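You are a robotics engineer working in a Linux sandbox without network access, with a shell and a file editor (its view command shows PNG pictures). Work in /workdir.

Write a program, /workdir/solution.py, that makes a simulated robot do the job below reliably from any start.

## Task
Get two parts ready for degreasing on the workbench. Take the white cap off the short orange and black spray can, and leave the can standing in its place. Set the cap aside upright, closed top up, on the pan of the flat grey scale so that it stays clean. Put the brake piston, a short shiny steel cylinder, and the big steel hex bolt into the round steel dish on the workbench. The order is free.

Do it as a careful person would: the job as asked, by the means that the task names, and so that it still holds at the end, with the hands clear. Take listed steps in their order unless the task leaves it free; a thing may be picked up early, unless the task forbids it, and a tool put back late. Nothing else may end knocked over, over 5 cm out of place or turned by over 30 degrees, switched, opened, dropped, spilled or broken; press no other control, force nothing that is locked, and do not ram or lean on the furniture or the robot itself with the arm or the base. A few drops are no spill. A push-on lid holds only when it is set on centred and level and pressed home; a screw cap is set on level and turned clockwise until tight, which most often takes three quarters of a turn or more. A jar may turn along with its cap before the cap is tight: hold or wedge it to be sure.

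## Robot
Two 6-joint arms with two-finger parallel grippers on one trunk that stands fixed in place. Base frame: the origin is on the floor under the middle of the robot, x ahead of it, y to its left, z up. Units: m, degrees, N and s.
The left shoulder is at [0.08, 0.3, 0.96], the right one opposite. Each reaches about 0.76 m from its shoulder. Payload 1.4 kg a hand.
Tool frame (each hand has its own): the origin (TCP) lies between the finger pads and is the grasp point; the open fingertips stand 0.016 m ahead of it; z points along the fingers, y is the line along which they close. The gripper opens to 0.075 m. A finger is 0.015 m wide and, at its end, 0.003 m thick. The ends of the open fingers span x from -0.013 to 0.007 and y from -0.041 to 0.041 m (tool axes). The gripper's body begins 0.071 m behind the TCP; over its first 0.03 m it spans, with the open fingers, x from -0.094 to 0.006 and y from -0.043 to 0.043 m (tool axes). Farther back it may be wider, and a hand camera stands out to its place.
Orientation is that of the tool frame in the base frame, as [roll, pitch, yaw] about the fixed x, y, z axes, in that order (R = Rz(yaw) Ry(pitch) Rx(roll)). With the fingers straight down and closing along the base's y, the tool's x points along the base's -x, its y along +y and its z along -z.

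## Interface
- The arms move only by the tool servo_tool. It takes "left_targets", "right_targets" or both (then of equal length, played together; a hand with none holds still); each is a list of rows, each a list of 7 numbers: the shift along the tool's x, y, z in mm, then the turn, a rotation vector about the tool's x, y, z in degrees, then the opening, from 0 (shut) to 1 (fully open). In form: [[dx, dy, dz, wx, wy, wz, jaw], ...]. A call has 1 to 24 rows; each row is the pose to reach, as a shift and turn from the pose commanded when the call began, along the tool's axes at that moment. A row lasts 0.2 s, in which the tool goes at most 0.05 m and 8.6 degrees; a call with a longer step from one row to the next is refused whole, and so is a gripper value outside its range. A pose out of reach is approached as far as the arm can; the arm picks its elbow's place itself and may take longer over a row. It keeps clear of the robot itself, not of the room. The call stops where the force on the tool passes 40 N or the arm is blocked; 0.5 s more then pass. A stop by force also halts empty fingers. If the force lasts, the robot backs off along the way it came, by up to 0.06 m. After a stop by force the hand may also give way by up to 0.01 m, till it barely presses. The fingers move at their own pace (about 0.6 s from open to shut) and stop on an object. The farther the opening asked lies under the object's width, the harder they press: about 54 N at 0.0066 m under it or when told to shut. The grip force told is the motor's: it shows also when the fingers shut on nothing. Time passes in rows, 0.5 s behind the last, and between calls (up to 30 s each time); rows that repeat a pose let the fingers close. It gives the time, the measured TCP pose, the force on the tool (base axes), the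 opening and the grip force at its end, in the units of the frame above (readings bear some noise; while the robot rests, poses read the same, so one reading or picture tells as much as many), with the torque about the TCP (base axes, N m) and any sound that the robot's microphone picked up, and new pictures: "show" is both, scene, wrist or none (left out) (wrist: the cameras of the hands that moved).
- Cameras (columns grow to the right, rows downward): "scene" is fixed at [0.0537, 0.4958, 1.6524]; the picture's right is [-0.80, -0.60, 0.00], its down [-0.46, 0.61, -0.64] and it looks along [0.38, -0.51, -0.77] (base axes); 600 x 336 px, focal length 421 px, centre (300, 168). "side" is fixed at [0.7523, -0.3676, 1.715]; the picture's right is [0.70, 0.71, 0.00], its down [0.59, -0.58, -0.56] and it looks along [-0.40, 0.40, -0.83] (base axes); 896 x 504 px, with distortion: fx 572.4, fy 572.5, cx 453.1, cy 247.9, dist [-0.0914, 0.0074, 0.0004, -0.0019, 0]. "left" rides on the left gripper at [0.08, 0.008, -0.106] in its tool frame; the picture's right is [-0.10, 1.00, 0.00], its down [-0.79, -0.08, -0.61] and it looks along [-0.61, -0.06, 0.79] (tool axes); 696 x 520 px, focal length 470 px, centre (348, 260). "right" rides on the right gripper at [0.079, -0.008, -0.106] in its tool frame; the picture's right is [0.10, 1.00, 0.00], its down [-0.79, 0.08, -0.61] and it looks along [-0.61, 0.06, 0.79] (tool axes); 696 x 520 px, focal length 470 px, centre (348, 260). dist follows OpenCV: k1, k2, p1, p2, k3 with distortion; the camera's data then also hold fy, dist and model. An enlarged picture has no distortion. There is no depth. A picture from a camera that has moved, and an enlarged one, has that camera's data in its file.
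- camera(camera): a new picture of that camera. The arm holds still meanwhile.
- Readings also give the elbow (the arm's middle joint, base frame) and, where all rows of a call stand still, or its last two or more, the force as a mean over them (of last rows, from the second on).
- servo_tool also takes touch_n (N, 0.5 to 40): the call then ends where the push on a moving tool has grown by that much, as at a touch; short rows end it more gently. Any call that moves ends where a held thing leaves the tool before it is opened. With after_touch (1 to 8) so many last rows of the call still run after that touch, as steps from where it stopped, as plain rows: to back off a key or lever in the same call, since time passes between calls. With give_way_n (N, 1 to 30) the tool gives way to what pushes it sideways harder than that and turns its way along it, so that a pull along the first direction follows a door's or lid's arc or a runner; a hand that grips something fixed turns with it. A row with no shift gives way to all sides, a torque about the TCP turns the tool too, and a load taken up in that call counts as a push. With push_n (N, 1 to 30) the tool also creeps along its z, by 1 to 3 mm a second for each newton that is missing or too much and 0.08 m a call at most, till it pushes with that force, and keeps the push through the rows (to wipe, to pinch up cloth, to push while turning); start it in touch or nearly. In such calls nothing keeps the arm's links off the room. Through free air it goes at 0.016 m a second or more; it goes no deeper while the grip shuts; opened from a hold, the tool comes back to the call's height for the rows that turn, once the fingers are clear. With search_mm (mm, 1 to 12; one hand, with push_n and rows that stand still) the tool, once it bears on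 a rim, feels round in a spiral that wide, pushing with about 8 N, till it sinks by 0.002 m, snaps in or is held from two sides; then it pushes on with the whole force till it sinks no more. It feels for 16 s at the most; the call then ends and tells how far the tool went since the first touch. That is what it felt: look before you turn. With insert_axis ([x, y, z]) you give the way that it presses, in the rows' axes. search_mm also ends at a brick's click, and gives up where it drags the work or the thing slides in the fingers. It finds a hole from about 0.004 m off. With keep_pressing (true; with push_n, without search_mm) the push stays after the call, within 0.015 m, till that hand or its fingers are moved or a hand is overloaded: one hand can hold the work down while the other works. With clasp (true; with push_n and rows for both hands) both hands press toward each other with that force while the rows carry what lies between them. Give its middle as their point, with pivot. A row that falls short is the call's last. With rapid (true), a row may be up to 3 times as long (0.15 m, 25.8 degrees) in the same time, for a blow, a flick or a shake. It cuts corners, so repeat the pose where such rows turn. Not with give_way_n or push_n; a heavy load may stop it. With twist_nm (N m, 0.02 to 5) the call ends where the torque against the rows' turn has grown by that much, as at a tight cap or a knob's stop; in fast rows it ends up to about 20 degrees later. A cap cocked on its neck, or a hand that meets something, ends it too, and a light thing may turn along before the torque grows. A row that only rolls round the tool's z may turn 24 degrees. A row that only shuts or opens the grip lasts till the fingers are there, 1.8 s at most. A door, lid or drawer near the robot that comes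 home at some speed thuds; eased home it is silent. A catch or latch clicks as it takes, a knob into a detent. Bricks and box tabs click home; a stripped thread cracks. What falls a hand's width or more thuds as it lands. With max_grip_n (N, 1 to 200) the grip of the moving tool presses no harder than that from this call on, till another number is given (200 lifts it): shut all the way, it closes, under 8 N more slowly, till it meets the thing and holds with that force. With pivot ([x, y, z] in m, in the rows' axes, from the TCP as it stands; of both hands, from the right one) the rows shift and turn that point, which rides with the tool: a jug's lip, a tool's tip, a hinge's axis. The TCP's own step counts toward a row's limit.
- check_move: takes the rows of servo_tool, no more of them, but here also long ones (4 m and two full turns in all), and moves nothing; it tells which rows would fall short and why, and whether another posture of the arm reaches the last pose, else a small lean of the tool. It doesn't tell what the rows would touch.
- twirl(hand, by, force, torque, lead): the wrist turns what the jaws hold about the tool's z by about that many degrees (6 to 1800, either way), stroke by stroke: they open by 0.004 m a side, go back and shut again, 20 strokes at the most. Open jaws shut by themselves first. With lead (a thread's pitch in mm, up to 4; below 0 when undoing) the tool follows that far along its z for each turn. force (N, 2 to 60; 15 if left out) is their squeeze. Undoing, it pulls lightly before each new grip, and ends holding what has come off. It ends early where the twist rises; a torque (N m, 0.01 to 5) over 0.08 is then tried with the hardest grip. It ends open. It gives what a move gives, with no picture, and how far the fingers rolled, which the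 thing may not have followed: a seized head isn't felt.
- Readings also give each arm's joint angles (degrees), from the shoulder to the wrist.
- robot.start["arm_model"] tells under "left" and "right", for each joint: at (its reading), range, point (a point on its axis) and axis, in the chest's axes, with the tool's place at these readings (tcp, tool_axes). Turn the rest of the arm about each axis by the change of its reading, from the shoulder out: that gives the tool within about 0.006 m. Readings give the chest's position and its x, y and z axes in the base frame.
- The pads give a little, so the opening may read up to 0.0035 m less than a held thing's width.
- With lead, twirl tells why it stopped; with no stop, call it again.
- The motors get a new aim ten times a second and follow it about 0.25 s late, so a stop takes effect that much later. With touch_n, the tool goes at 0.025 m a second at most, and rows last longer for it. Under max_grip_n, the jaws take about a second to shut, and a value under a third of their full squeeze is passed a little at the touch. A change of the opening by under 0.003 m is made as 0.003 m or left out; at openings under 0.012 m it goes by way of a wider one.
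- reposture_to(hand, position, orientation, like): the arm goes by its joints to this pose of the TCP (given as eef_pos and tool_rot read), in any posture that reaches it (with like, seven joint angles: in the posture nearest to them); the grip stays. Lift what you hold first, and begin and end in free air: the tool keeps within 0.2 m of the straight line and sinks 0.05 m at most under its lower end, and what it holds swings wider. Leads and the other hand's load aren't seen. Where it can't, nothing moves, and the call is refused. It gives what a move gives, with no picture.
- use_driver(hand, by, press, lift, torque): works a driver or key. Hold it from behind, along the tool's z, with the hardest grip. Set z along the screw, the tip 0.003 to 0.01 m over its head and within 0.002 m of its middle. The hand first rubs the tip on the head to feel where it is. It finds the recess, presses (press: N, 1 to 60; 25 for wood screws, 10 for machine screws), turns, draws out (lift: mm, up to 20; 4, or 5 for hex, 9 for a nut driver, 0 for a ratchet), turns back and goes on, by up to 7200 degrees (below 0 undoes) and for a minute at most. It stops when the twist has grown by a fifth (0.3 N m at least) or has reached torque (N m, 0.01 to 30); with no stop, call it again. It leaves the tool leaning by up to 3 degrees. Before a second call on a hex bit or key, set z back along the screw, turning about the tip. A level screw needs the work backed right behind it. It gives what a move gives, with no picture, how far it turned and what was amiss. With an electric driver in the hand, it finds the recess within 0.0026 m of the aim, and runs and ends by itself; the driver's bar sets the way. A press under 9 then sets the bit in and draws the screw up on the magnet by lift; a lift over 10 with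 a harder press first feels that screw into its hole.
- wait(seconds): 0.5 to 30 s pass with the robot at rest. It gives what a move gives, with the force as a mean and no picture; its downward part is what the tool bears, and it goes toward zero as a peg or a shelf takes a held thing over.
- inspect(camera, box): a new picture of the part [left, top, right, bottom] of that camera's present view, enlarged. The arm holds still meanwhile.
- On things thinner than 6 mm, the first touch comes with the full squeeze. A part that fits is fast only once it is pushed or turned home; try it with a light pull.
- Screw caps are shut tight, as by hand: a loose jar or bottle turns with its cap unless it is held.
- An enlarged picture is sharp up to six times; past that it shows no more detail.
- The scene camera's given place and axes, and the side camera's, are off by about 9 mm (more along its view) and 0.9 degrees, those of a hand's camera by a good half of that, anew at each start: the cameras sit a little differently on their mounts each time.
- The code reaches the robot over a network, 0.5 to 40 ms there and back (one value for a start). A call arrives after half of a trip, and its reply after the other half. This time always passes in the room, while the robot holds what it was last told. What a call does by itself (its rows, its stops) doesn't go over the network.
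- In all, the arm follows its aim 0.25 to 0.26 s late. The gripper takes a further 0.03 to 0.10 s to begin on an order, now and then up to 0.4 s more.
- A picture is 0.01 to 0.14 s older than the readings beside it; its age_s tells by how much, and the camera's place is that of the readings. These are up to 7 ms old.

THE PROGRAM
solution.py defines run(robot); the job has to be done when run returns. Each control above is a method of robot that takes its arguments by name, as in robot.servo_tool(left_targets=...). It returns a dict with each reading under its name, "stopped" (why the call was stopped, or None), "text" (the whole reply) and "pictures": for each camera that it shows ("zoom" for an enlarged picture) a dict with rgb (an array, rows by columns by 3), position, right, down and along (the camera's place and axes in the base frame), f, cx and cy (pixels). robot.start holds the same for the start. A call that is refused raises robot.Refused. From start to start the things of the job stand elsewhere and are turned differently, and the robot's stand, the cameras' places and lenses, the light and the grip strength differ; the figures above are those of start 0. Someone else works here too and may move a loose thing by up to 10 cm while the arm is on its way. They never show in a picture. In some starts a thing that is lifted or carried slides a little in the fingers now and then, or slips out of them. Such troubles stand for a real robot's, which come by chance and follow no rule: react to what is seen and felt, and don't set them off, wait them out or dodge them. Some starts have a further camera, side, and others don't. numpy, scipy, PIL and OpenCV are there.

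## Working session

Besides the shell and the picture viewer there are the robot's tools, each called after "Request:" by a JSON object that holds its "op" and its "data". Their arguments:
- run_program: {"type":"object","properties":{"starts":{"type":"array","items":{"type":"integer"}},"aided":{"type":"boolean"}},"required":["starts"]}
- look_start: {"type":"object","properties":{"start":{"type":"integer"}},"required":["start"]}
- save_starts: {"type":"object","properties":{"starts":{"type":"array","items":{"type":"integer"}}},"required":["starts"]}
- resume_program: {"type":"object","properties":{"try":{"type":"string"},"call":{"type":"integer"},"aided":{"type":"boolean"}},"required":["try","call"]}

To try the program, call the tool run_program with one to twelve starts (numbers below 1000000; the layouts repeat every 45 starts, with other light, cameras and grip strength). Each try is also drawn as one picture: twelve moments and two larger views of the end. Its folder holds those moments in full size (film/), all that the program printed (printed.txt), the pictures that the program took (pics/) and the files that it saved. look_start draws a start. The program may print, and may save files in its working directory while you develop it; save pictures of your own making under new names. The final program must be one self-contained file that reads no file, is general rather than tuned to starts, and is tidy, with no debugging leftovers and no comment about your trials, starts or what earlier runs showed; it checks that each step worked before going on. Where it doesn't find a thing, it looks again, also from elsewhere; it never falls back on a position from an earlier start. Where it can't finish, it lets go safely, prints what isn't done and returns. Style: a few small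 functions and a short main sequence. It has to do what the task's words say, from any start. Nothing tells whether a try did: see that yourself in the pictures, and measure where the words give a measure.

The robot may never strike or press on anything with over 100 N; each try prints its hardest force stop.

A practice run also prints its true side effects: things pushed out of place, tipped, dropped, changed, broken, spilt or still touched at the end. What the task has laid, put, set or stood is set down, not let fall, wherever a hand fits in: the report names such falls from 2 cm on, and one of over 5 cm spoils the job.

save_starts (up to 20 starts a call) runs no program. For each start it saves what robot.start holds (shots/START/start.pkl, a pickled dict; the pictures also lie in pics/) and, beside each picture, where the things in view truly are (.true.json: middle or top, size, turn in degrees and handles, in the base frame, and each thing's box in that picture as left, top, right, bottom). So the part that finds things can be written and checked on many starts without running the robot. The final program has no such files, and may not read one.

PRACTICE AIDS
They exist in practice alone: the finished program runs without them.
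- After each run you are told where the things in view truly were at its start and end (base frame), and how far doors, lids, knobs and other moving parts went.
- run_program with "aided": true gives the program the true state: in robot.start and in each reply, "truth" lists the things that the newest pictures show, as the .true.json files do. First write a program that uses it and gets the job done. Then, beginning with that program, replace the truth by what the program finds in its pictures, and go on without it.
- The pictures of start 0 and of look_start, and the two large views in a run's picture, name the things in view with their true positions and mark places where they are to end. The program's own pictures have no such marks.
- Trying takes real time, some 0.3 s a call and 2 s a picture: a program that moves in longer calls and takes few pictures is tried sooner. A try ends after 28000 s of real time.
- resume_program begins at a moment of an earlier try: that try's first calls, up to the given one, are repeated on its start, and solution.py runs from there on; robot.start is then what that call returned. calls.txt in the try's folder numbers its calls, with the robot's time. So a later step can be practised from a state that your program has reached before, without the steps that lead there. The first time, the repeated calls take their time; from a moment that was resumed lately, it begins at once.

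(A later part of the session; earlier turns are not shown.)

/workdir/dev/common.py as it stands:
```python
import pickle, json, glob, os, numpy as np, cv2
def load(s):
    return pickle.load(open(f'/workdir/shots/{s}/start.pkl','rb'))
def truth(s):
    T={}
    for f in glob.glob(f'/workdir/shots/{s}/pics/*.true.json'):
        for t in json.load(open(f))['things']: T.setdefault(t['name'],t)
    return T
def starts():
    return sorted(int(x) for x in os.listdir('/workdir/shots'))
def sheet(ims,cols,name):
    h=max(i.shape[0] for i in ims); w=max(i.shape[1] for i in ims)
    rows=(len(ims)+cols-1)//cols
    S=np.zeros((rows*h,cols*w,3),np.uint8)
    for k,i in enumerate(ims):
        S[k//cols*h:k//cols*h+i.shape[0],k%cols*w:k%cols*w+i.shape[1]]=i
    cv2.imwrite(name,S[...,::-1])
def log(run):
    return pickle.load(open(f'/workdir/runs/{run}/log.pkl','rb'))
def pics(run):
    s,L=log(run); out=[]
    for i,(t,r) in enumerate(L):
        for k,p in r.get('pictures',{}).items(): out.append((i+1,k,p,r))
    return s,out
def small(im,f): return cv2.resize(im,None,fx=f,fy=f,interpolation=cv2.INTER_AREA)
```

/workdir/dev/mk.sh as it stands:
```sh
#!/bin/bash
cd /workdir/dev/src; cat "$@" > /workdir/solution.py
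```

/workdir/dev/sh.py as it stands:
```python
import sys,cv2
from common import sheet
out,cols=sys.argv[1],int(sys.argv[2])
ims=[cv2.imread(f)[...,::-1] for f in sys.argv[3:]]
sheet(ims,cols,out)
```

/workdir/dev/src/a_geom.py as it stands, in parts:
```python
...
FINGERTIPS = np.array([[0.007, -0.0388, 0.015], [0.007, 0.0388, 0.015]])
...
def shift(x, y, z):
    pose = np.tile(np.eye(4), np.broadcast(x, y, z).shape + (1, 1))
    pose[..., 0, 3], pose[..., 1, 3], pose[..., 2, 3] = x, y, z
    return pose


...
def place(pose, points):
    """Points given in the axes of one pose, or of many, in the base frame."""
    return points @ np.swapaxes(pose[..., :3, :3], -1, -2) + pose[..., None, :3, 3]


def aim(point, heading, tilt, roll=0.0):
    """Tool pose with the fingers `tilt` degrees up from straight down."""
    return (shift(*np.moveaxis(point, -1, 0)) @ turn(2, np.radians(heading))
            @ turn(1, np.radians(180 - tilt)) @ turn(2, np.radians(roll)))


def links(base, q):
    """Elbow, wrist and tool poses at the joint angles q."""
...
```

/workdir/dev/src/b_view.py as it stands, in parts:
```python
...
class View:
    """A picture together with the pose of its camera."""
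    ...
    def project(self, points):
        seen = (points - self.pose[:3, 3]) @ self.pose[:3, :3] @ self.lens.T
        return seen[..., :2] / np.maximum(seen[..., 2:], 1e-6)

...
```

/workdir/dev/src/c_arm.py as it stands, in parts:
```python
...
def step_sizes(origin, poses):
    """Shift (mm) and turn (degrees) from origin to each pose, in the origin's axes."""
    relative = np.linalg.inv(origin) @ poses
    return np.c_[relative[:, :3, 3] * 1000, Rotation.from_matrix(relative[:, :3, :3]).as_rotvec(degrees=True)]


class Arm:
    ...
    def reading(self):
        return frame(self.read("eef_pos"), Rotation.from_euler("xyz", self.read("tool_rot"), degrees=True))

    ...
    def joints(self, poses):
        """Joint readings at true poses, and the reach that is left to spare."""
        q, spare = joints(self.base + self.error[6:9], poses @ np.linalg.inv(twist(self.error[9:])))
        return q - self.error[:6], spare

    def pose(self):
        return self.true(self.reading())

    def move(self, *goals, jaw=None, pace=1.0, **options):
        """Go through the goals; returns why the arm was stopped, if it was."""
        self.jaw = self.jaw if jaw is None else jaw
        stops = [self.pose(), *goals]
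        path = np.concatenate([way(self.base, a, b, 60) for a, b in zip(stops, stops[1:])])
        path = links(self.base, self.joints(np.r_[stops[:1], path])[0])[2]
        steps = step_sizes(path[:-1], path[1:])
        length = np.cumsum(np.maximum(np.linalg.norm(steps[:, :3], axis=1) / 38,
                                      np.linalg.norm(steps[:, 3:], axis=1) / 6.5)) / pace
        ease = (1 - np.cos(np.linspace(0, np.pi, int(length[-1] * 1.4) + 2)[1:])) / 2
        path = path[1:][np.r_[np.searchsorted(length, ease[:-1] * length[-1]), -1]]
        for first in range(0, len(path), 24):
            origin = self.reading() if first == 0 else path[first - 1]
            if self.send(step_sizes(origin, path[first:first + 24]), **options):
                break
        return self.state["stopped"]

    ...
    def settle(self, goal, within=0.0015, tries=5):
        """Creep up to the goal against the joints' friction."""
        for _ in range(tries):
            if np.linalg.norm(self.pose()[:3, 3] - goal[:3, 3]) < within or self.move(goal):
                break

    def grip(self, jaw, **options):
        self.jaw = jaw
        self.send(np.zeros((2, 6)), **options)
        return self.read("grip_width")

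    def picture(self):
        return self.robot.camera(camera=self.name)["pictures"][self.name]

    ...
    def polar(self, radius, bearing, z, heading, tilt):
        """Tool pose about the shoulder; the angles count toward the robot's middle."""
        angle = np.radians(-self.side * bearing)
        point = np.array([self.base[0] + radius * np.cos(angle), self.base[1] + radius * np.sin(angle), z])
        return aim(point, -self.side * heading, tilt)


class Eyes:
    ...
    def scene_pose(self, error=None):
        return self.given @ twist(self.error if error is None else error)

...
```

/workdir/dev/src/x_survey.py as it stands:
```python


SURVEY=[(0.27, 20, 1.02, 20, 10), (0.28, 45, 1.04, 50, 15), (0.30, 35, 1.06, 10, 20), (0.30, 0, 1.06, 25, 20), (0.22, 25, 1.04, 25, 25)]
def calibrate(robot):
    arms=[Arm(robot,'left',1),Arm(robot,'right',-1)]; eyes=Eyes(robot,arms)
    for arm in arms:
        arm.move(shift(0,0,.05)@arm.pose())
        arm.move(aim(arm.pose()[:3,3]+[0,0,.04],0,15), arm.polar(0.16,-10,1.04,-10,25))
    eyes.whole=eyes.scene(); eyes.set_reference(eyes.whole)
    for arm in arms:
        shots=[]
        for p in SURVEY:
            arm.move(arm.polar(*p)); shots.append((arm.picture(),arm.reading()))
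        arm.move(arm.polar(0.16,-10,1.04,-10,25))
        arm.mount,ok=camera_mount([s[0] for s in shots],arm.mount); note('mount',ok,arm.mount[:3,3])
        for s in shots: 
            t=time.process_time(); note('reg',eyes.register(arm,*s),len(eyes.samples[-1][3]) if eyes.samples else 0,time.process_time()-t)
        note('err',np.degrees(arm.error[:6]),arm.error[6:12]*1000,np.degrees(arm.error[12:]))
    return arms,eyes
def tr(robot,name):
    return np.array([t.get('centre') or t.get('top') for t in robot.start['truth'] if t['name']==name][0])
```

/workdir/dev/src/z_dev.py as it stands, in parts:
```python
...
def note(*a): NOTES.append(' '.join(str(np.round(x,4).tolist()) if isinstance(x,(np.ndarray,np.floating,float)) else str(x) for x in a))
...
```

```bash
cd /workdir/runs/008_start2; tail -n +36 notes.txt | cut -c1-230; ls pics | grep png | tail -8; cd pics; python ../../../dev/sh.py /workdir/dev/a.png 3 $(ls *.png | tail -8)
```

```text
   #40 43.8 right 6 rows [-44.5, 7.7, 61.5, 0.6, -15.7, -0.6, 1.0]  -> [0.6201, -0.3787, 0.9157] F [-7.4, 0.0, -1.8] w 0.075 0.1  
   #41 44.5 right 1 rows [3.0, -0.2, 7.3, 0.3, 0.3, 0.4, 1.0]  -> [0.6263, -0.379, 0.9113] F [-3.4, 0.0, -0.1] w 0.075 0.1  
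   #42 45.3 right 1 rows [4.2, -0.6, -0.2, -0.1, 0.4, -0.0, 1.0]  -> [0.6265, -0.3792, 0.9108] F [5.0, -0.5, 1.1] w 0.075 0.0  
   #43 46.0 right 1 rows [4.0, -0.4, -0.7, -0.1, 0.6, -0.0, 1.0]  -> [0.6228, -0.3789, 0.9054] F [-1.1, -0.3, 1.1] w 0.075 0.0  
   #44 46.8 right 1 rows [-2.4, -0.4, -1.9, -0.1, -0.2, -0.0, 1.0]  -> [0.6224, -0.3791, 0.9051] F [1.0, 0.1, -1.2] w 0.075 0.1  
   #45 47.5 right 1 rows [-2.9, -0.1, -1.8, -0.1, -0.4, -0.1, 1.0]  -> [0.6226, -0.3789, 0.9074] F [6.8, -1.3, 1.1] w 0.075 0.1  
   #46 50.5 right 3 rows [48.0, 0.0, 49.4, -0.0, -0.4, -0.1, 1.0] {'touch_n': 4} -> [0.6228, -0.3797, 0.8668] F [-3.3, 0.2, 0.0] w 0.075 0.1 stopped in row 3 (right hand): the force on the tool changed by as much as was asked; the
pose [0.6197, -0.3804, 0.8683] tilt 45.0314 cam z 0.8873 tips [0.8529, 0.8527]
   #47 51.4 right 2 rows [-28.3, -0.3, -28.2, -0.0, 0.0, -0.0, 1.0]  -> [0.6221, -0.3783, 0.8985] F [-1.6, -0.8, -2.2] w 0.075 0.0  
   #48 53.0 right 5 rows [-7.7, -1.0, -6.6, 0.1, -7.5, -0.1, 1.0]  -> [0.6207, -0.3795, 0.9194] F [-3.6, 0.5, 1.7] w 0.075 0.2  
   #49 53.7 right 1 rows [7.2, 0.6, 8.3, 0.3, 0.5, 0.1, 1.0]  -> [0.6232, -0.3789, 0.907] F [-4.8, 0.4, 0.3] w 0.075 0.0  
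   #50 54.5 right 1 rows [-1.1, -0.4, -1.2, 0.1, -0.3, -0.0, 1.0]  -> [0.6233, -0.379, 0.9078] F [-5.0, 0.4, -0.5] w 0.075 0.0  
   #51 57.4 right 3 rows [54.5, 0.4, 42.4, 0.1, -0.2, 0.0, 1.0] {'touch_n': 4} -> [0.6311, -0.3802, 0.8685] F [0.1, 0.1, -0.7] w 0.075 0.1 stopped in row 3 (right hand): the force on the tool changed by as much as was asked; the c
pose [0.6283, -0.3809, 0.8697] tilt 53.7341 cam z 0.8683 tips [0.8552, 0.8553]
   #53 58.4 right 2 rows [-32.2, -0.5, -23.6, -0.0, 0.0, -0.0, 1.0]  -> [0.6259, -0.3791, 0.8976] F [0.9, -1.1, -3.9] w 0.075 0.0  
   #54 60.0 right 5 rows [-6.9, -0.6, -9.4, 0.4, -6.2, -0.1, 1.0]  -> [0.6202, -0.3799, 0.919] F [-6.8, 0.7, -0.1] w 0.075 0.1  
   #55 60.7 right 1 rows [7.3, 1.1, 7.5, -0.3, 0.1, 0.1, 1.0]  -> [0.6241, -0.3802, 0.9106] F [-3.1, 0.0, 1.5] w 0.075 0.1  
   #56 61.5 right 1 rows [2.3, 0.8, -0.3, -0.4, 0.4, 0.1, 1.0]  -> [0.6246, -0.3799, 0.9106] F [-6.3, 0.9, 0.2] w 0.075 0.1  
   #57 62.2 right 1 rows [2.5, 0.5, -0.7, 0.1, 0.2, -0.1, 1.0]  -> [0.6247, -0.3795, 0.9108] F [-1.6, -0.7, 1.8] w 0.075 0.0  
   #58 63.0 right 1 rows [2.7, 0.1, -0.6, -0.1, 0.2, -0.1, 1.0]  -> [0.6229, -0.3789, 0.9078] F [1.0, -0.1, 1.3] w 0.075 0.1  
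   #59 65.5 right 3 rows [58.5, 0.6, 36.4, -0.0, 0.0, -0.1, 1.0] {'touch_n': 4} -> [0.6203, -0.3785, 0.8698] F [0.0, -0.8, 0.5] w 0.075 0.1 stopped in row 2 (right hand): the force on the tool changed by as much as was asked; the 
pose [0.6176, -0.3793, 0.8709] tilt 57.5436 cam z 0.8605 tips [0.8569, 0.857]
   #60 66.5 right 2 rows [-33.7, -0.6, -21.4, 0.0, -0.0, -0.0, 1.0]  -> [0.6192, -0.3785, 0.9014] F [1.5, -0.7, -3.7] w 0.075 0.1  
   #61 68.0 right 5 rows [-8.2, -0.5, -1.3, 0.4, -7.3, -0.2, 1.0]  -> [0.6194, -0.3795, 0.9192] F [-9.3, 1.3, -0.3] w 0.075 0.1  
   #62 68.8 right 1 rows [7.8, 0.8, 7.2, 0.2, 0.4, 0.0, 1.0]  -> [0.624, -0.3789, 0.9091] F [-8.0, 0.3, 0.6] w 0.075 0.1  
   #63 70.8 right 3 rows [63.6, 1.0, 29.1, -0.0, 0.3, 0.0, 1.0] {'touch_n': 4} -> [0.6269, -0.3794, 0.8874] F [0.5, -0.7, 1.2] w 0.075 0.0 stopped in row 2 (right hand): the force on the tool changed by as much as was asked; the c
pose [0.6244, -0.3801, 0.8883] tilt 64.0641 cam z 0.8628 tips [0.8755, 0.8755]
   #65 71.8 right 2 rows [-35.9, -0.8, -17.5, 0.0, -0.0, 0.0, 1.0]  -> [0.6256, -0.3793, 0.9204] F [1.6, -0.5, -3.0] w 0.075 0.0  
   #66 75.8 right 17 rows [76.1, 8.1, -417.1, -0.1, 38.8, 2.5, 1.0]  -> [0.225, -0.3223, 1.043] F [1.5, -2.5, 1.7] w 0.075 0.1  
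   #67 79.5 left 16 rows [-200.6, -314.4, 75.8, 25.1, -21.1, 30.0, 1.0]  -> [0.4819, 0.0591, 1.0593] F [-0.8, 2.6, -1.5] w 0.075 0.2  
   #68 80.3 left 1 rows [-3.0, -2.5, 1.9, 0.4, -0.4, 0.7, 1.0]  -> [0.4851, 0.0555, 1.0608] F [-5.7, 3.3, -2.1] w 0.075 0.1  
   #70 81.1 left 1 rows [1.4, -0.6, 24.5, 0.1, 0.3, -0.0, 1.0]  -> [0.4988, 0.0471, 1.0413] F [0.2, -0.7, -0.7] w 0.075 0.1  
   #71 81.8 left 1 rows [-2.7, -0.3, -0.5, -0.1, -0.7, -0.1, 1.0]  -> [0.5001, 0.0455, 1.0437] F [-4.4, 3.2, -2.9] w 0.075 0.1  
   #73 83.6 left 6 rows [0.7, 1.2, 54.6, -0.1, -0.1, -0.2, 1.0]  -> [0.5343, 0.0246, 1.0097] F [-5.1, 3.7, -2.2] w 0.075 0.1  
   #74 84.4 left 1 rows [1.7, 2.0, 2.0, -0.3, 0.4, -0.1, 1.0]  -> [0.537, 0.0252, 1.0092] F [0.8, -1.4, 1.2] w 0.075 0.1  
   #75 85.1 left 1 rows [2.7, 0.1, 0.2, -0.1, 0.5, 0.0, 1.0]  -> [0.5357, 0.0242, 1.0078] F [-2.5, 2.1, 0.2] w 0.075 0.0  
   #76 85.9 left 1 rows [1.2, 1.6, -0.3, -0.1, 0.2, -0.1, 1.0]  -> [0.5364, 0.0254, 1.0063] F [-5.7, 3.1, -2.8] w 0.075 0.0  
pose [0.5348, 0.0203, 1.006] tilt 48.0371 cam z 1.0181 tips [0.9907, 0.9908]
   #78 87.5 left 2 rows [0.0, 0.0, 0.0, 0.0, 0.0, 0.0, 0.0] {'max_grip_n': 25} -> [0.5361, 0.0243, 1.007] F [0.4, 0.2, 1.5] w 0.0653 20.6  ['left_mean force: [-1.47, 0.76, 0.04]', 'right_mean force: [0.8, -0.84, 1.38]']
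pose [0.5345, 0.0192, 1.0067] tilt 47.8529 cam z 1.0192 tips [0.9916, 0.9913]
   #80 88.3 left 1 rows [-2.9, 1.1, -4.3, -0.3, -0.2, 0.1, 0.0]  -> [0.5364, 0.0253, 1.0071] F [-2.8, 1.5, -2.1] w 0.0653 21.2  
pose [0.5348, 0.0202, 1.0068] tilt 47.8528 cam z 1.0193 tips [0.9917, 0.9914]
   #81 89.2 left 2 rows [-6.7, -0.1, -7.4, -0.2, -0.2, 0.2, 0.0]  -> [0.5324, 0.0276, 1.0078] F [-1.4, 1.4, -3.5] w 0.0653 21.7  
pose [0.5308, 0.0226, 1.0076] tilt 46.5314 cam z 1.0235 tips [0.9921, 0.9923]
   #82 90.4 left 3 rows [-16.5, -0.3, -10.5, 0.2, -1.5, -0.0, 0.0]  -> [0.5282, 0.0303, 1.018] F [3.5, -1.0, -1.5] w 0.0653 21.8  
pose [0.5266, 0.0254, 1.0179] tilt 45.135 cam z 1.0373 tips [1.0023, 1.0024]
   #83 91.5 left 3 rows [-19.6, -0.7, -7.2, 0.1, -2.9, 0.0, 0.0]  -> [0.5351, 0.0272, 1.034] F [-4.3, 1.8, -5.7] w 0.0653 21.3  
pose [0.5335, 0.0222, 1.0337] tilt 47.4258 cam z 1.0474 tips [1.0182, 1.0186]
   #84 92.7 left 3 rows [-14.1, -1.2, -11.3, 0.2, -0.6, -0.2, 0.0]  -> [0.5357, 0.0271, 1.0545] F [-6.9, 3.3, -8.2] w 0.0653 21.4  
pose [0.5341, 0.022, 1.0541] tilt 48.5306 cam z 1.065 tips [1.0389, 1.0391]
cpu 4.2726 calls 86
061_zoom.png
075_zoom.png
081_left.png
085_left.png
090_left.png
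093_left.png
100_left.png
101_zoom.png
```

View /workdir/dev/a.png

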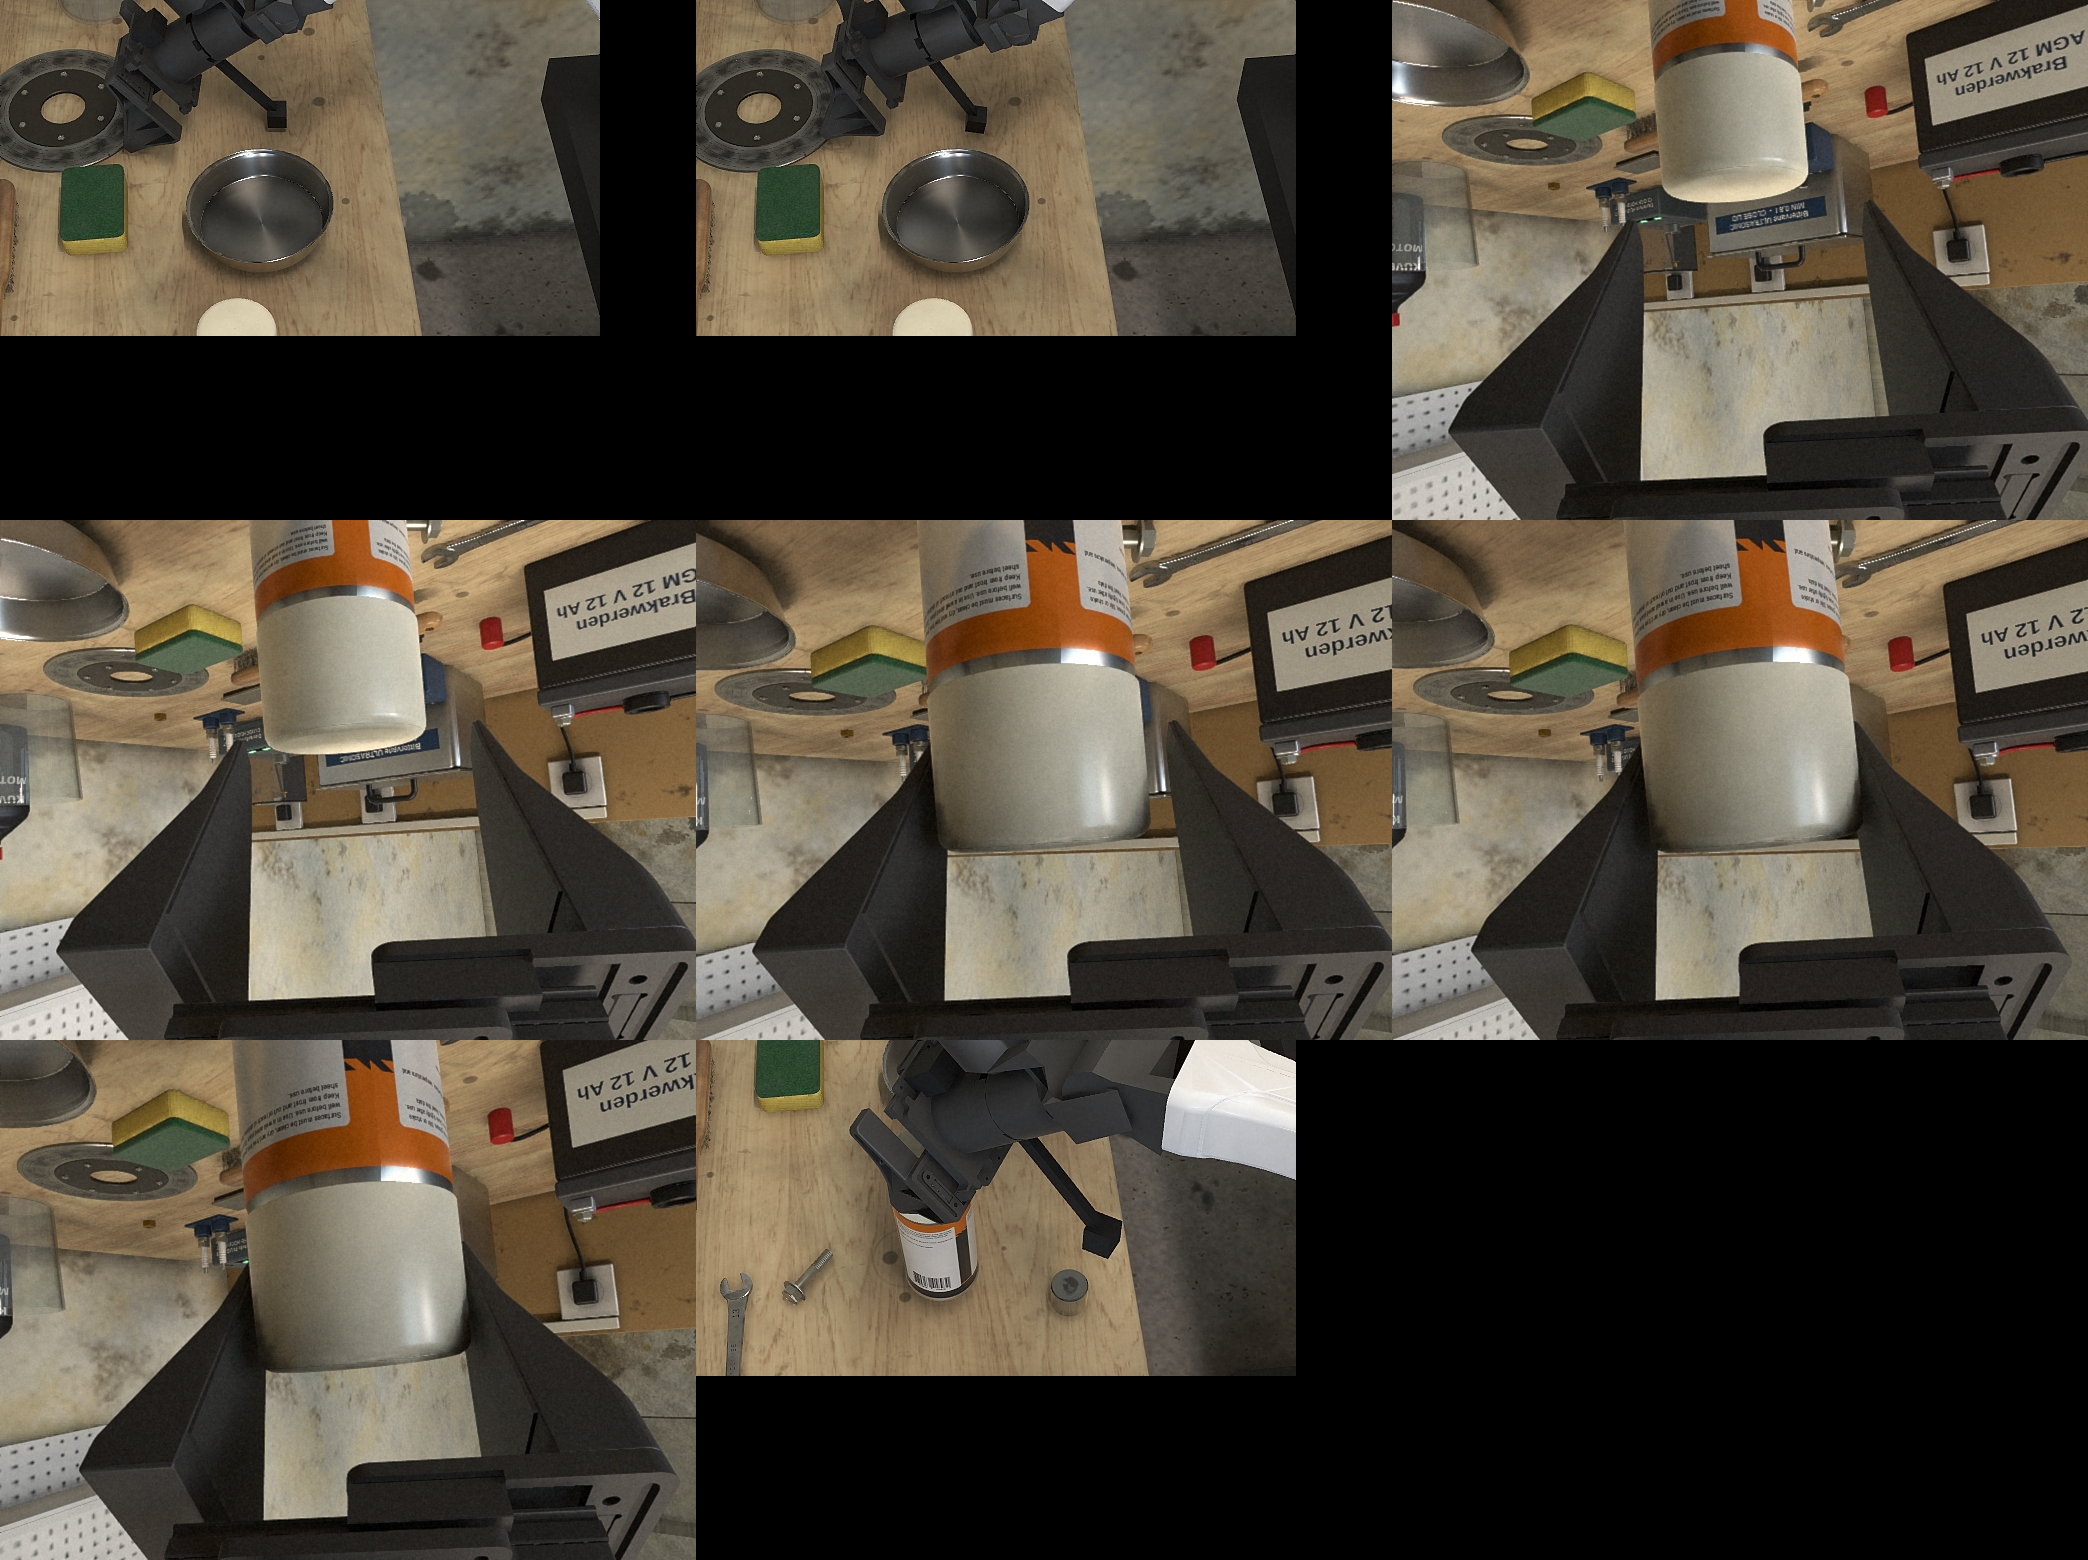

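```bash
cd /workdir/dev; cat > src/x_phys.py <<'EOF'
OFF={'left':np.array([2,2,1.7])/1000,'right':np.array([-3.4,-5.1,.8])/1000}
def bear(arm,P): d=P[:2]-arm.base[:2]; return np.degrees(np.arctan2(d[1],d[0]))
def run(robot):
    arms,eyes=calibrate(robot); left,right=arms
    def P(a): p=a.pose(); note('pose',p[:3,3],'tilt',np.degrees(np.arccos(-p[2,2])),'cam z',(p@a.mount)[2,3],'tips',place(p,FINGERTIPS)[:,2])
    sv=View(eyes.plain,eyes.scene_pose()); shots=[]
    def shot():
        u,v=sv.project(place(right.pose(),np.array([[-.03,0,-.1]])))[0].astype(int)
        u=int(np.clip(u,100,500)); v=int(np.clip(v,56,280))
        shots.append((robot.inspect(camera='scene',box=[u-100,v-56,u+100,v+56])['pictures']['zoom'],right.pose()))
    for h,t,p in ((25,30,[.40,-.13,1.03]),(85,80,[.42,-.06,1.06]),(20,85,[.60,-.13,1.03]),(80,45,[.42,-.08,1.04])):
        for roll in(-100,-65,-30,0,30,65,100):
            right.move(aim(np.array(p),h,t,roll)); shot()
    pickle.dump((shots,eyes.scene_pose(),eyes.whole),open('shots.pkl','wb'))
    c=tr(robot,'lid')+OFF['right']; c[2]=.93
    g=aim(c,bear(right,c)+10,80)@shift(0,0,-.004)
    right.move(shift(0,0,.1)@g@shift(0,0,-.08),g@shift(0,0,-.07)); right.settle(g@shift(0,0,-.06)); right.picture()
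    right.move(g,pace=.4); right.settle(g); P(right); right.picture(); right.grip(0,max_grip_n=40); P(right); right.picture()
    c=tr(robot,'lid')+OFF['left']+[0,0,.004]
    left.move(left.polar(.3,25,1.06,25,40),aim(c,bear(left,c),48)@shift(0,0,-.12))
    for dh in(-30,-15,0,15,30):
        for t in(45,60,80):
            g=aim(c,bear(left,c)+dh,t)
            path=np.array([g@shift(0,0,z) for z in np.linspace(-.1,0.0,21)])
            rows=step_sizes(left.reading(),links(left.base,left.joints(path)[0])[2])
            r=robot.check_move(left_targets=[[*map(float,x),1.] for x in rows]); note(dh,t,r['text'][:420].replace('\n',' / '))
    robot.inspect(camera='scene',box=[200,100,380,210])
EOF
./mk.sh a_geom.py b_view.py c_arm.py x_survey.py x_phys.py z_dev.py
```

```text
(no output)
```

Request:
{"op": "run_program", "data": {"starts": [2], "aided": true}}

```text
start 2: the program crashed; ended at 36 s after 36 calls; force stops 0; side effects: none; picture: runs/009_start2/film.png
truly, at the start (base frame, m): small capped brake cleaner can middle [0.534, 0.021, 0.931], turned 42.0 degrees; lid middle [0.534, 0.021, 1.003], turned 42.0 degrees; scale pan top [0.52, 0.3, 0.883], turned -90.0 degrees; brake piston middle [0.423, 0.042, 0.865], turned 134.0 degrees; steel parts dish middle [0.508, -0.222, 0.871], turned -58.0 degrees; M10 hex bolt middle [0.662, -0.007, 0.858], turned -128.0 degrees; scale tare key middle [0.42, 0.247, 0.879], slid to -0.0 (shut 0.0, open 0.002); parts scale middle [0.495, 0.3, 0.866], turned -90.0 degrees; sponge middle [0.68, -0.255, 0.866]; brake disc middle [0.72, -0.42, 0.852], turned -90.0 degrees; middle workbench drawer middle [0.675, -0.1, 0.724], slid to 0.0 (shut 0.0, open 0.685); brake cleaner can middle [0.67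, 0.315, 0.996], turned -90.0 degrees; copper paste tin middle [0.675, 0.21, 0.863], turned -90.0 degrees; wire brush middle [0.775, -0.16, 0.87], turned -90.0 degrees; left workbench drawer middle [0.675, 0.339, 0.724], slid to 0.0 (shut 0.0, open 0.685); measuring jug middle [0.68, -0.62, 0.922], turned -90.0 degrees
truly, at the end (base frame, m): small capped brake cleaner can middle [0.534, 0.021, 0.931], turned 42.0 degrees; lid middle [0.534, 0.021, 1.003], turned 42.0 degrees; scale pan top [0.52, 0.3, 0.883], turned -90.0 degrees; brake piston middle [0.423, 0.042, 0.865], turned 134.0 degrees; steel parts dish middle [0.508, -0.222, 0.871], turned -58.0 degrees; M10 hex bolt middle [0.662, -0.007, 0.858], turned -128.0 degrees; scale tare key middle [0.42, 0.247, 0.879], slid to -0.0 (shut 0.0, open 0.002); parts scale middle [0.495, 0.3, 0.866], turned -90.0 degrees
truly, parts that move: scale tare key slides from 0 (shut) to 2 (open) mm: -0 at the start, -0 to -0 on the way, -0 at the end; middle workbench drawer slides from 0 (shut) to 685 (open) mm: 0 at the start, 0 to 0 on the way, 0 at the end; left workbench drawer slides from 0 (shut) to 685 (open) mm: 0 at the start, 0 to 0 on the way, 0 at the end; bench can spray button slides from 0 (shut) to 3 (open) mm: -0 at the start, -0 to -0 on the way, -0 at the end
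Traceback (most recent call last):
  File "solution.py", line 404, in run
    try: _run(Rec(robot))
         ~~~~^^^^^^^^^^^^
  File "solution.py", line 369, in run
    right.move(aim(np.array(p),h,t,roll)); shot()
    ~~~~~~~~~~^^^^^^^^^^^^^^^^^^^^^^^^^^^
  File "solution.py", line 235, in move
    if self.send(step_sizes(origin, path[first:first + 24]), **options):
       ~~~~~~~~~^^^^^^^^^^^^^^^^^^^^^^^^^^^^^^^^^^^^^^^^^^^^^^^^^^^^^^^
  File "solution.py", line 241, in send
    self.state = self.robot.servo_tool(**{f"{self.name}_targets": rows}, **options)
                 ~~~~~~~~~~~~~~~~~~~~~^^^^^^^^^^^^^^^^^^^^^^^^^^^^^^^^^^^^^^^^^^^^^
  File "solution.py", line 394, in f
    r=getattr(s.r,name)(**kw); LOG.append(((name,kw),r))
Refused: row 13 steps farther than a row can; nothing moved
```

```bash
cd /workdir/dev; sed -i 's/way(self.base, a, b, 60)/way(self.base, a, b, 300)/' src/c_arm.py; ./mk.sh a_geom.py b_view.py c_arm.py x_survey.py x_phys.py z_dev.py
```

```text
(no output)
```

Request:
{"op": "run_program", "data": {"starts": [2], "aided": true}}

```text
start 2: the program ran to its end; ended at 144 s after 129 calls; force stops 0; side effects: lubricant can is still touched; picture: runs/010_start2/film.png
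truly, at the start (base frame, m): small capped brake cleaner can middle [0.534, 0.021, 0.931], turned 42.0 degrees; lid middle [0.534, 0.021, 1.003], turned 42.0 degrees; scale pan top [0.52, 0.3, 0.883], turned -90.0 degrees; brake piston middle [0.423, 0.042, 0.865], turned 134.0 degrees; steel parts dish middle [0.508, -0.222, 0.871], turned -58.0 degrees; M10 hex bolt middle [0.662, -0.007, 0.858], turned -128.0 degrees; scale tare key middle [0.42, 0.247, 0.879], slid to -0.0 (shut 0.0, open 0.002); parts scale middle [0.495, 0.3, 0.866], turned -90.0 degrees; sponge middle [0.68, -0.255, 0.866]; brake disc middle [0.72, -0.42, 0.852], turned -90.0 degrees; middle workbench drawer middle [0.675, -0.1, 0.724], slid to 0.0 (shut 0.0, open 0.685); brake cleaner can middle [0.67, 0.315, 0.996], turned -90.0 degrees; copper paste tin middle [0.675, 0.21, 0.863], turned -90.0 degrees; wire brush middle [0.775, -0.16, 0.87], turned -90.0 degrees; left workbench drawer middle [0.675, 0.339, 0.724], slid to 0.0 (shut 0.0, open 0.685); measuring jug middle [0.68, -0.62, 0.922], turned -90.0 degrees
truly, at the end (base frame, m): small capped brake cleaner can middle [0.534, 0.021, 0.931], turned 42.0 degrees; lid middle [0.534, 0.021, 1.003], turned 42.0 degrees; scale pan top [0.52, 0.3, 0.883], turned -90.0 degrees; brake piston middle [0.423, 0.042, 0.865], turned 134.0 degrees; steel parts dish middle [0.508, -0.222, 0.871], turned -58.0 degrees; M10 hex bolt middle [0.662, -0.007, 0.858], turned -128.0 degrees; spanner middle [0.73, 0.07, 0.854], turned -90.0 degrees; copper paste tin middle [0.675, 0.21, 0.863], turned -90.0 degrees; scale tare key middle [0.42, 0.247, 0.879], slid to -0.0 (shut 0.0, open 0.002); middle workbench drawer middle [0.675, -0.1, 0.724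], slid to 0.0 (shut 0.0, open 0.685); parts scale middle [0.495, 0.3, 0.866], turned -90.0 degrees; sponge middle [0.68, -0.255, 0.866]; bench can spray button middle [0.67, 0.315, 1.153], slid to -0.0 (shut 0.0, open 0.003); wire brush middle [0.775, -0.16, 0.87], turned -90.0 degrees; motorcycle battery middle [0.84, 0.12, 0.921], turned -90.0 degrees; brake cleaner can middle [0.67, 0.315, 0.996], turned -90.0 degrees
truly, parts that move: scale tare key slides from 0 (shut) to 2 (open) mm: -0 at the start, -0 to -0 on the way, -0 at the end; middle workbench drawer slides from 0 (shut) to 685 (open) mm: 0 at the start, 0 to 0 on the way, 0 at the end; left workbench drawer slides from 0 (shut) to 685 (open) mm: 0 at the start, 0 to 0 on the way, 0 at the end; bench can spray button slides from 0 (shut) to 3 (open) mm: -0 at the start, -0 to -0 on the way, -0 at the end
```

```bash
cd /workdir/runs/010_start2; tail -n 32 notes.txt | cut -c1-330; cd /workdir/dev; python -c "
from common import *
S,sc,w=pickle.load(open('../runs/010_start2/shots.pkl','rb'))
sheet([small(np.uint8(255*(s[0]['rgb']/255.)**.6),.62) for s in S],5,'a.png')"
```

```text
   #93 119.4 right 7 rows [6.6, -1.8, 4.3, -0.3, 0.6, 30.4, 1.0]  -> [0.4212, -0.0727, 1.0402] F [-4.2, -0.3, -2.6] w 0.075 0.0  
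   #95 121.5 right 7 rows [1.7, -2.2, -2.0, 0.5, -0.3, 30.3, 1.0]  -> [0.4223, -0.0766, 1.0408] F [-9.2, -1.7, -4.5] w 0.075 0.0  
   #97 123.7 right 8 rows [0.1, -1.9, 0.3, 0.1, 0.3, 34.8, 1.0]  -> [0.4252, -0.0771, 1.0411] F [-0.3, 0.9, 0.3] w 0.075 0.0  
   #99 126.0 right 8 rows [2.6, -1.9, -0.1, 0.1, 0.0, 35.3, 1.0]  -> [0.4237, -0.0778, 1.0321] F [-0.7, -0.3, -0.6] w 0.075 0.0  
   #101 131.4 right 24 rows [-53.7, -16.2, 99.4, -3.8, -50.9, -79.2, 1.0]  -> [0.4827, -0.0323, 0.9569] F [0.3, -0.9, 2.5] w 0.075 0.0  
   #102 132.2 right 1 rows [2.3, 0.2, 0.2, 0.0, 0.0, -0.0, 1.0]  -> [0.4827, -0.0325, 0.9535] F [0.5, -0.6, 1.7] w 0.075 0.1  
   #103 132.9 right 1 rows [11.7, 2.0, 10.3, -0.1, 0.8, -0.3, 1.0]  -> [0.4831, -0.0279, 0.9328] F [-5.5, -3.8, 2.7] w 0.075 0.0  
   #104 133.9 right 1 rows [-8.2, -1.5, 3.3, -0.0, -0.7, -0.2, 1.0]  -> [0.4887, -0.0249, 0.9424] F [-2.4, -1.2, -2.8] w 0.075 0.1  
   #105 134.7 right 1 rows [2.3, 0.6, -1.0, -0.1, 0.6, 0.2, 1.0]  -> [0.4884, -0.0245, 0.9419] F [-1.0, -0.8, 0.6] w 0.075 0.1  
   #106 135.4 right 1 rows [1.9, 0.1, -1.1, 0.0, 0.4, 0.3, 1.0]  -> [0.4881, -0.025, 0.9401] F [-0.1, 0.1, -0.1] w 0.075 0.1  
   #108 137.2 right 6 rows [0.0, -1.6, 59.1, 0.0, 0.1, 0.1, 1.0]  -> [0.5292, 0.013, 0.9324] F [-3.6, -2.7, 1.5] w 0.075 0.2  
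   #109 138.0 right 1 rows [2.1, 0.6, 2.7, 0.2, 0.4, 0.2, 1.0]  -> [0.5304, 0.0153, 0.9293] F [-3.3, -1.9, 0.8] w 0.075 0.1  
pose [0.5277, 0.0134, 0.9301] tilt 79.8482 cam z 0.8695 tips [0.9206, 0.9205]
   #111 139.9 right 2 rows [0.0, 0.0, 0.0, 0.0, 0.0, 0.0, 0.0] {'max_grip_n': 40} -> [0.5307, 0.0152, 0.9291] F [-2.7, -2.4, 2.5] w 0.0655 32.0  ['left_mean force: [0.51, -0.19, 0.19]', 'right_mean force: [-2.9, -2.42, 1.55]']
pose [0.528, 0.0133, 0.9299] tilt 79.737 cam z 0.8696 tips [0.9203, 0.9204]
   #113 143.5 left 15 rows [-195.0, -293.1, 39.5, 25.1, -21.5, 29.9, 1.0]  -> [0.4577, 0.077, 1.0858] F [1.9, -0.4, 1.4] w 0.075 0.1  
-30 45 every row is in reach
-30 60 every row is in reach
-30 80 every row is in reach
-15 45 every row is in reach
-15 60 every row is in reach
-15 80 every row is in reach
0 45 every row is in reach
0 60 every row is in reach
0 80 every row is in reach
15 45 every row is in reach
15 60 every row is in reach
15 80 every row is in reach
30 45 every row is in reach
30 60 every row is in reach
30 80 every row is in reach
cpu 6.4318 calls 129
```

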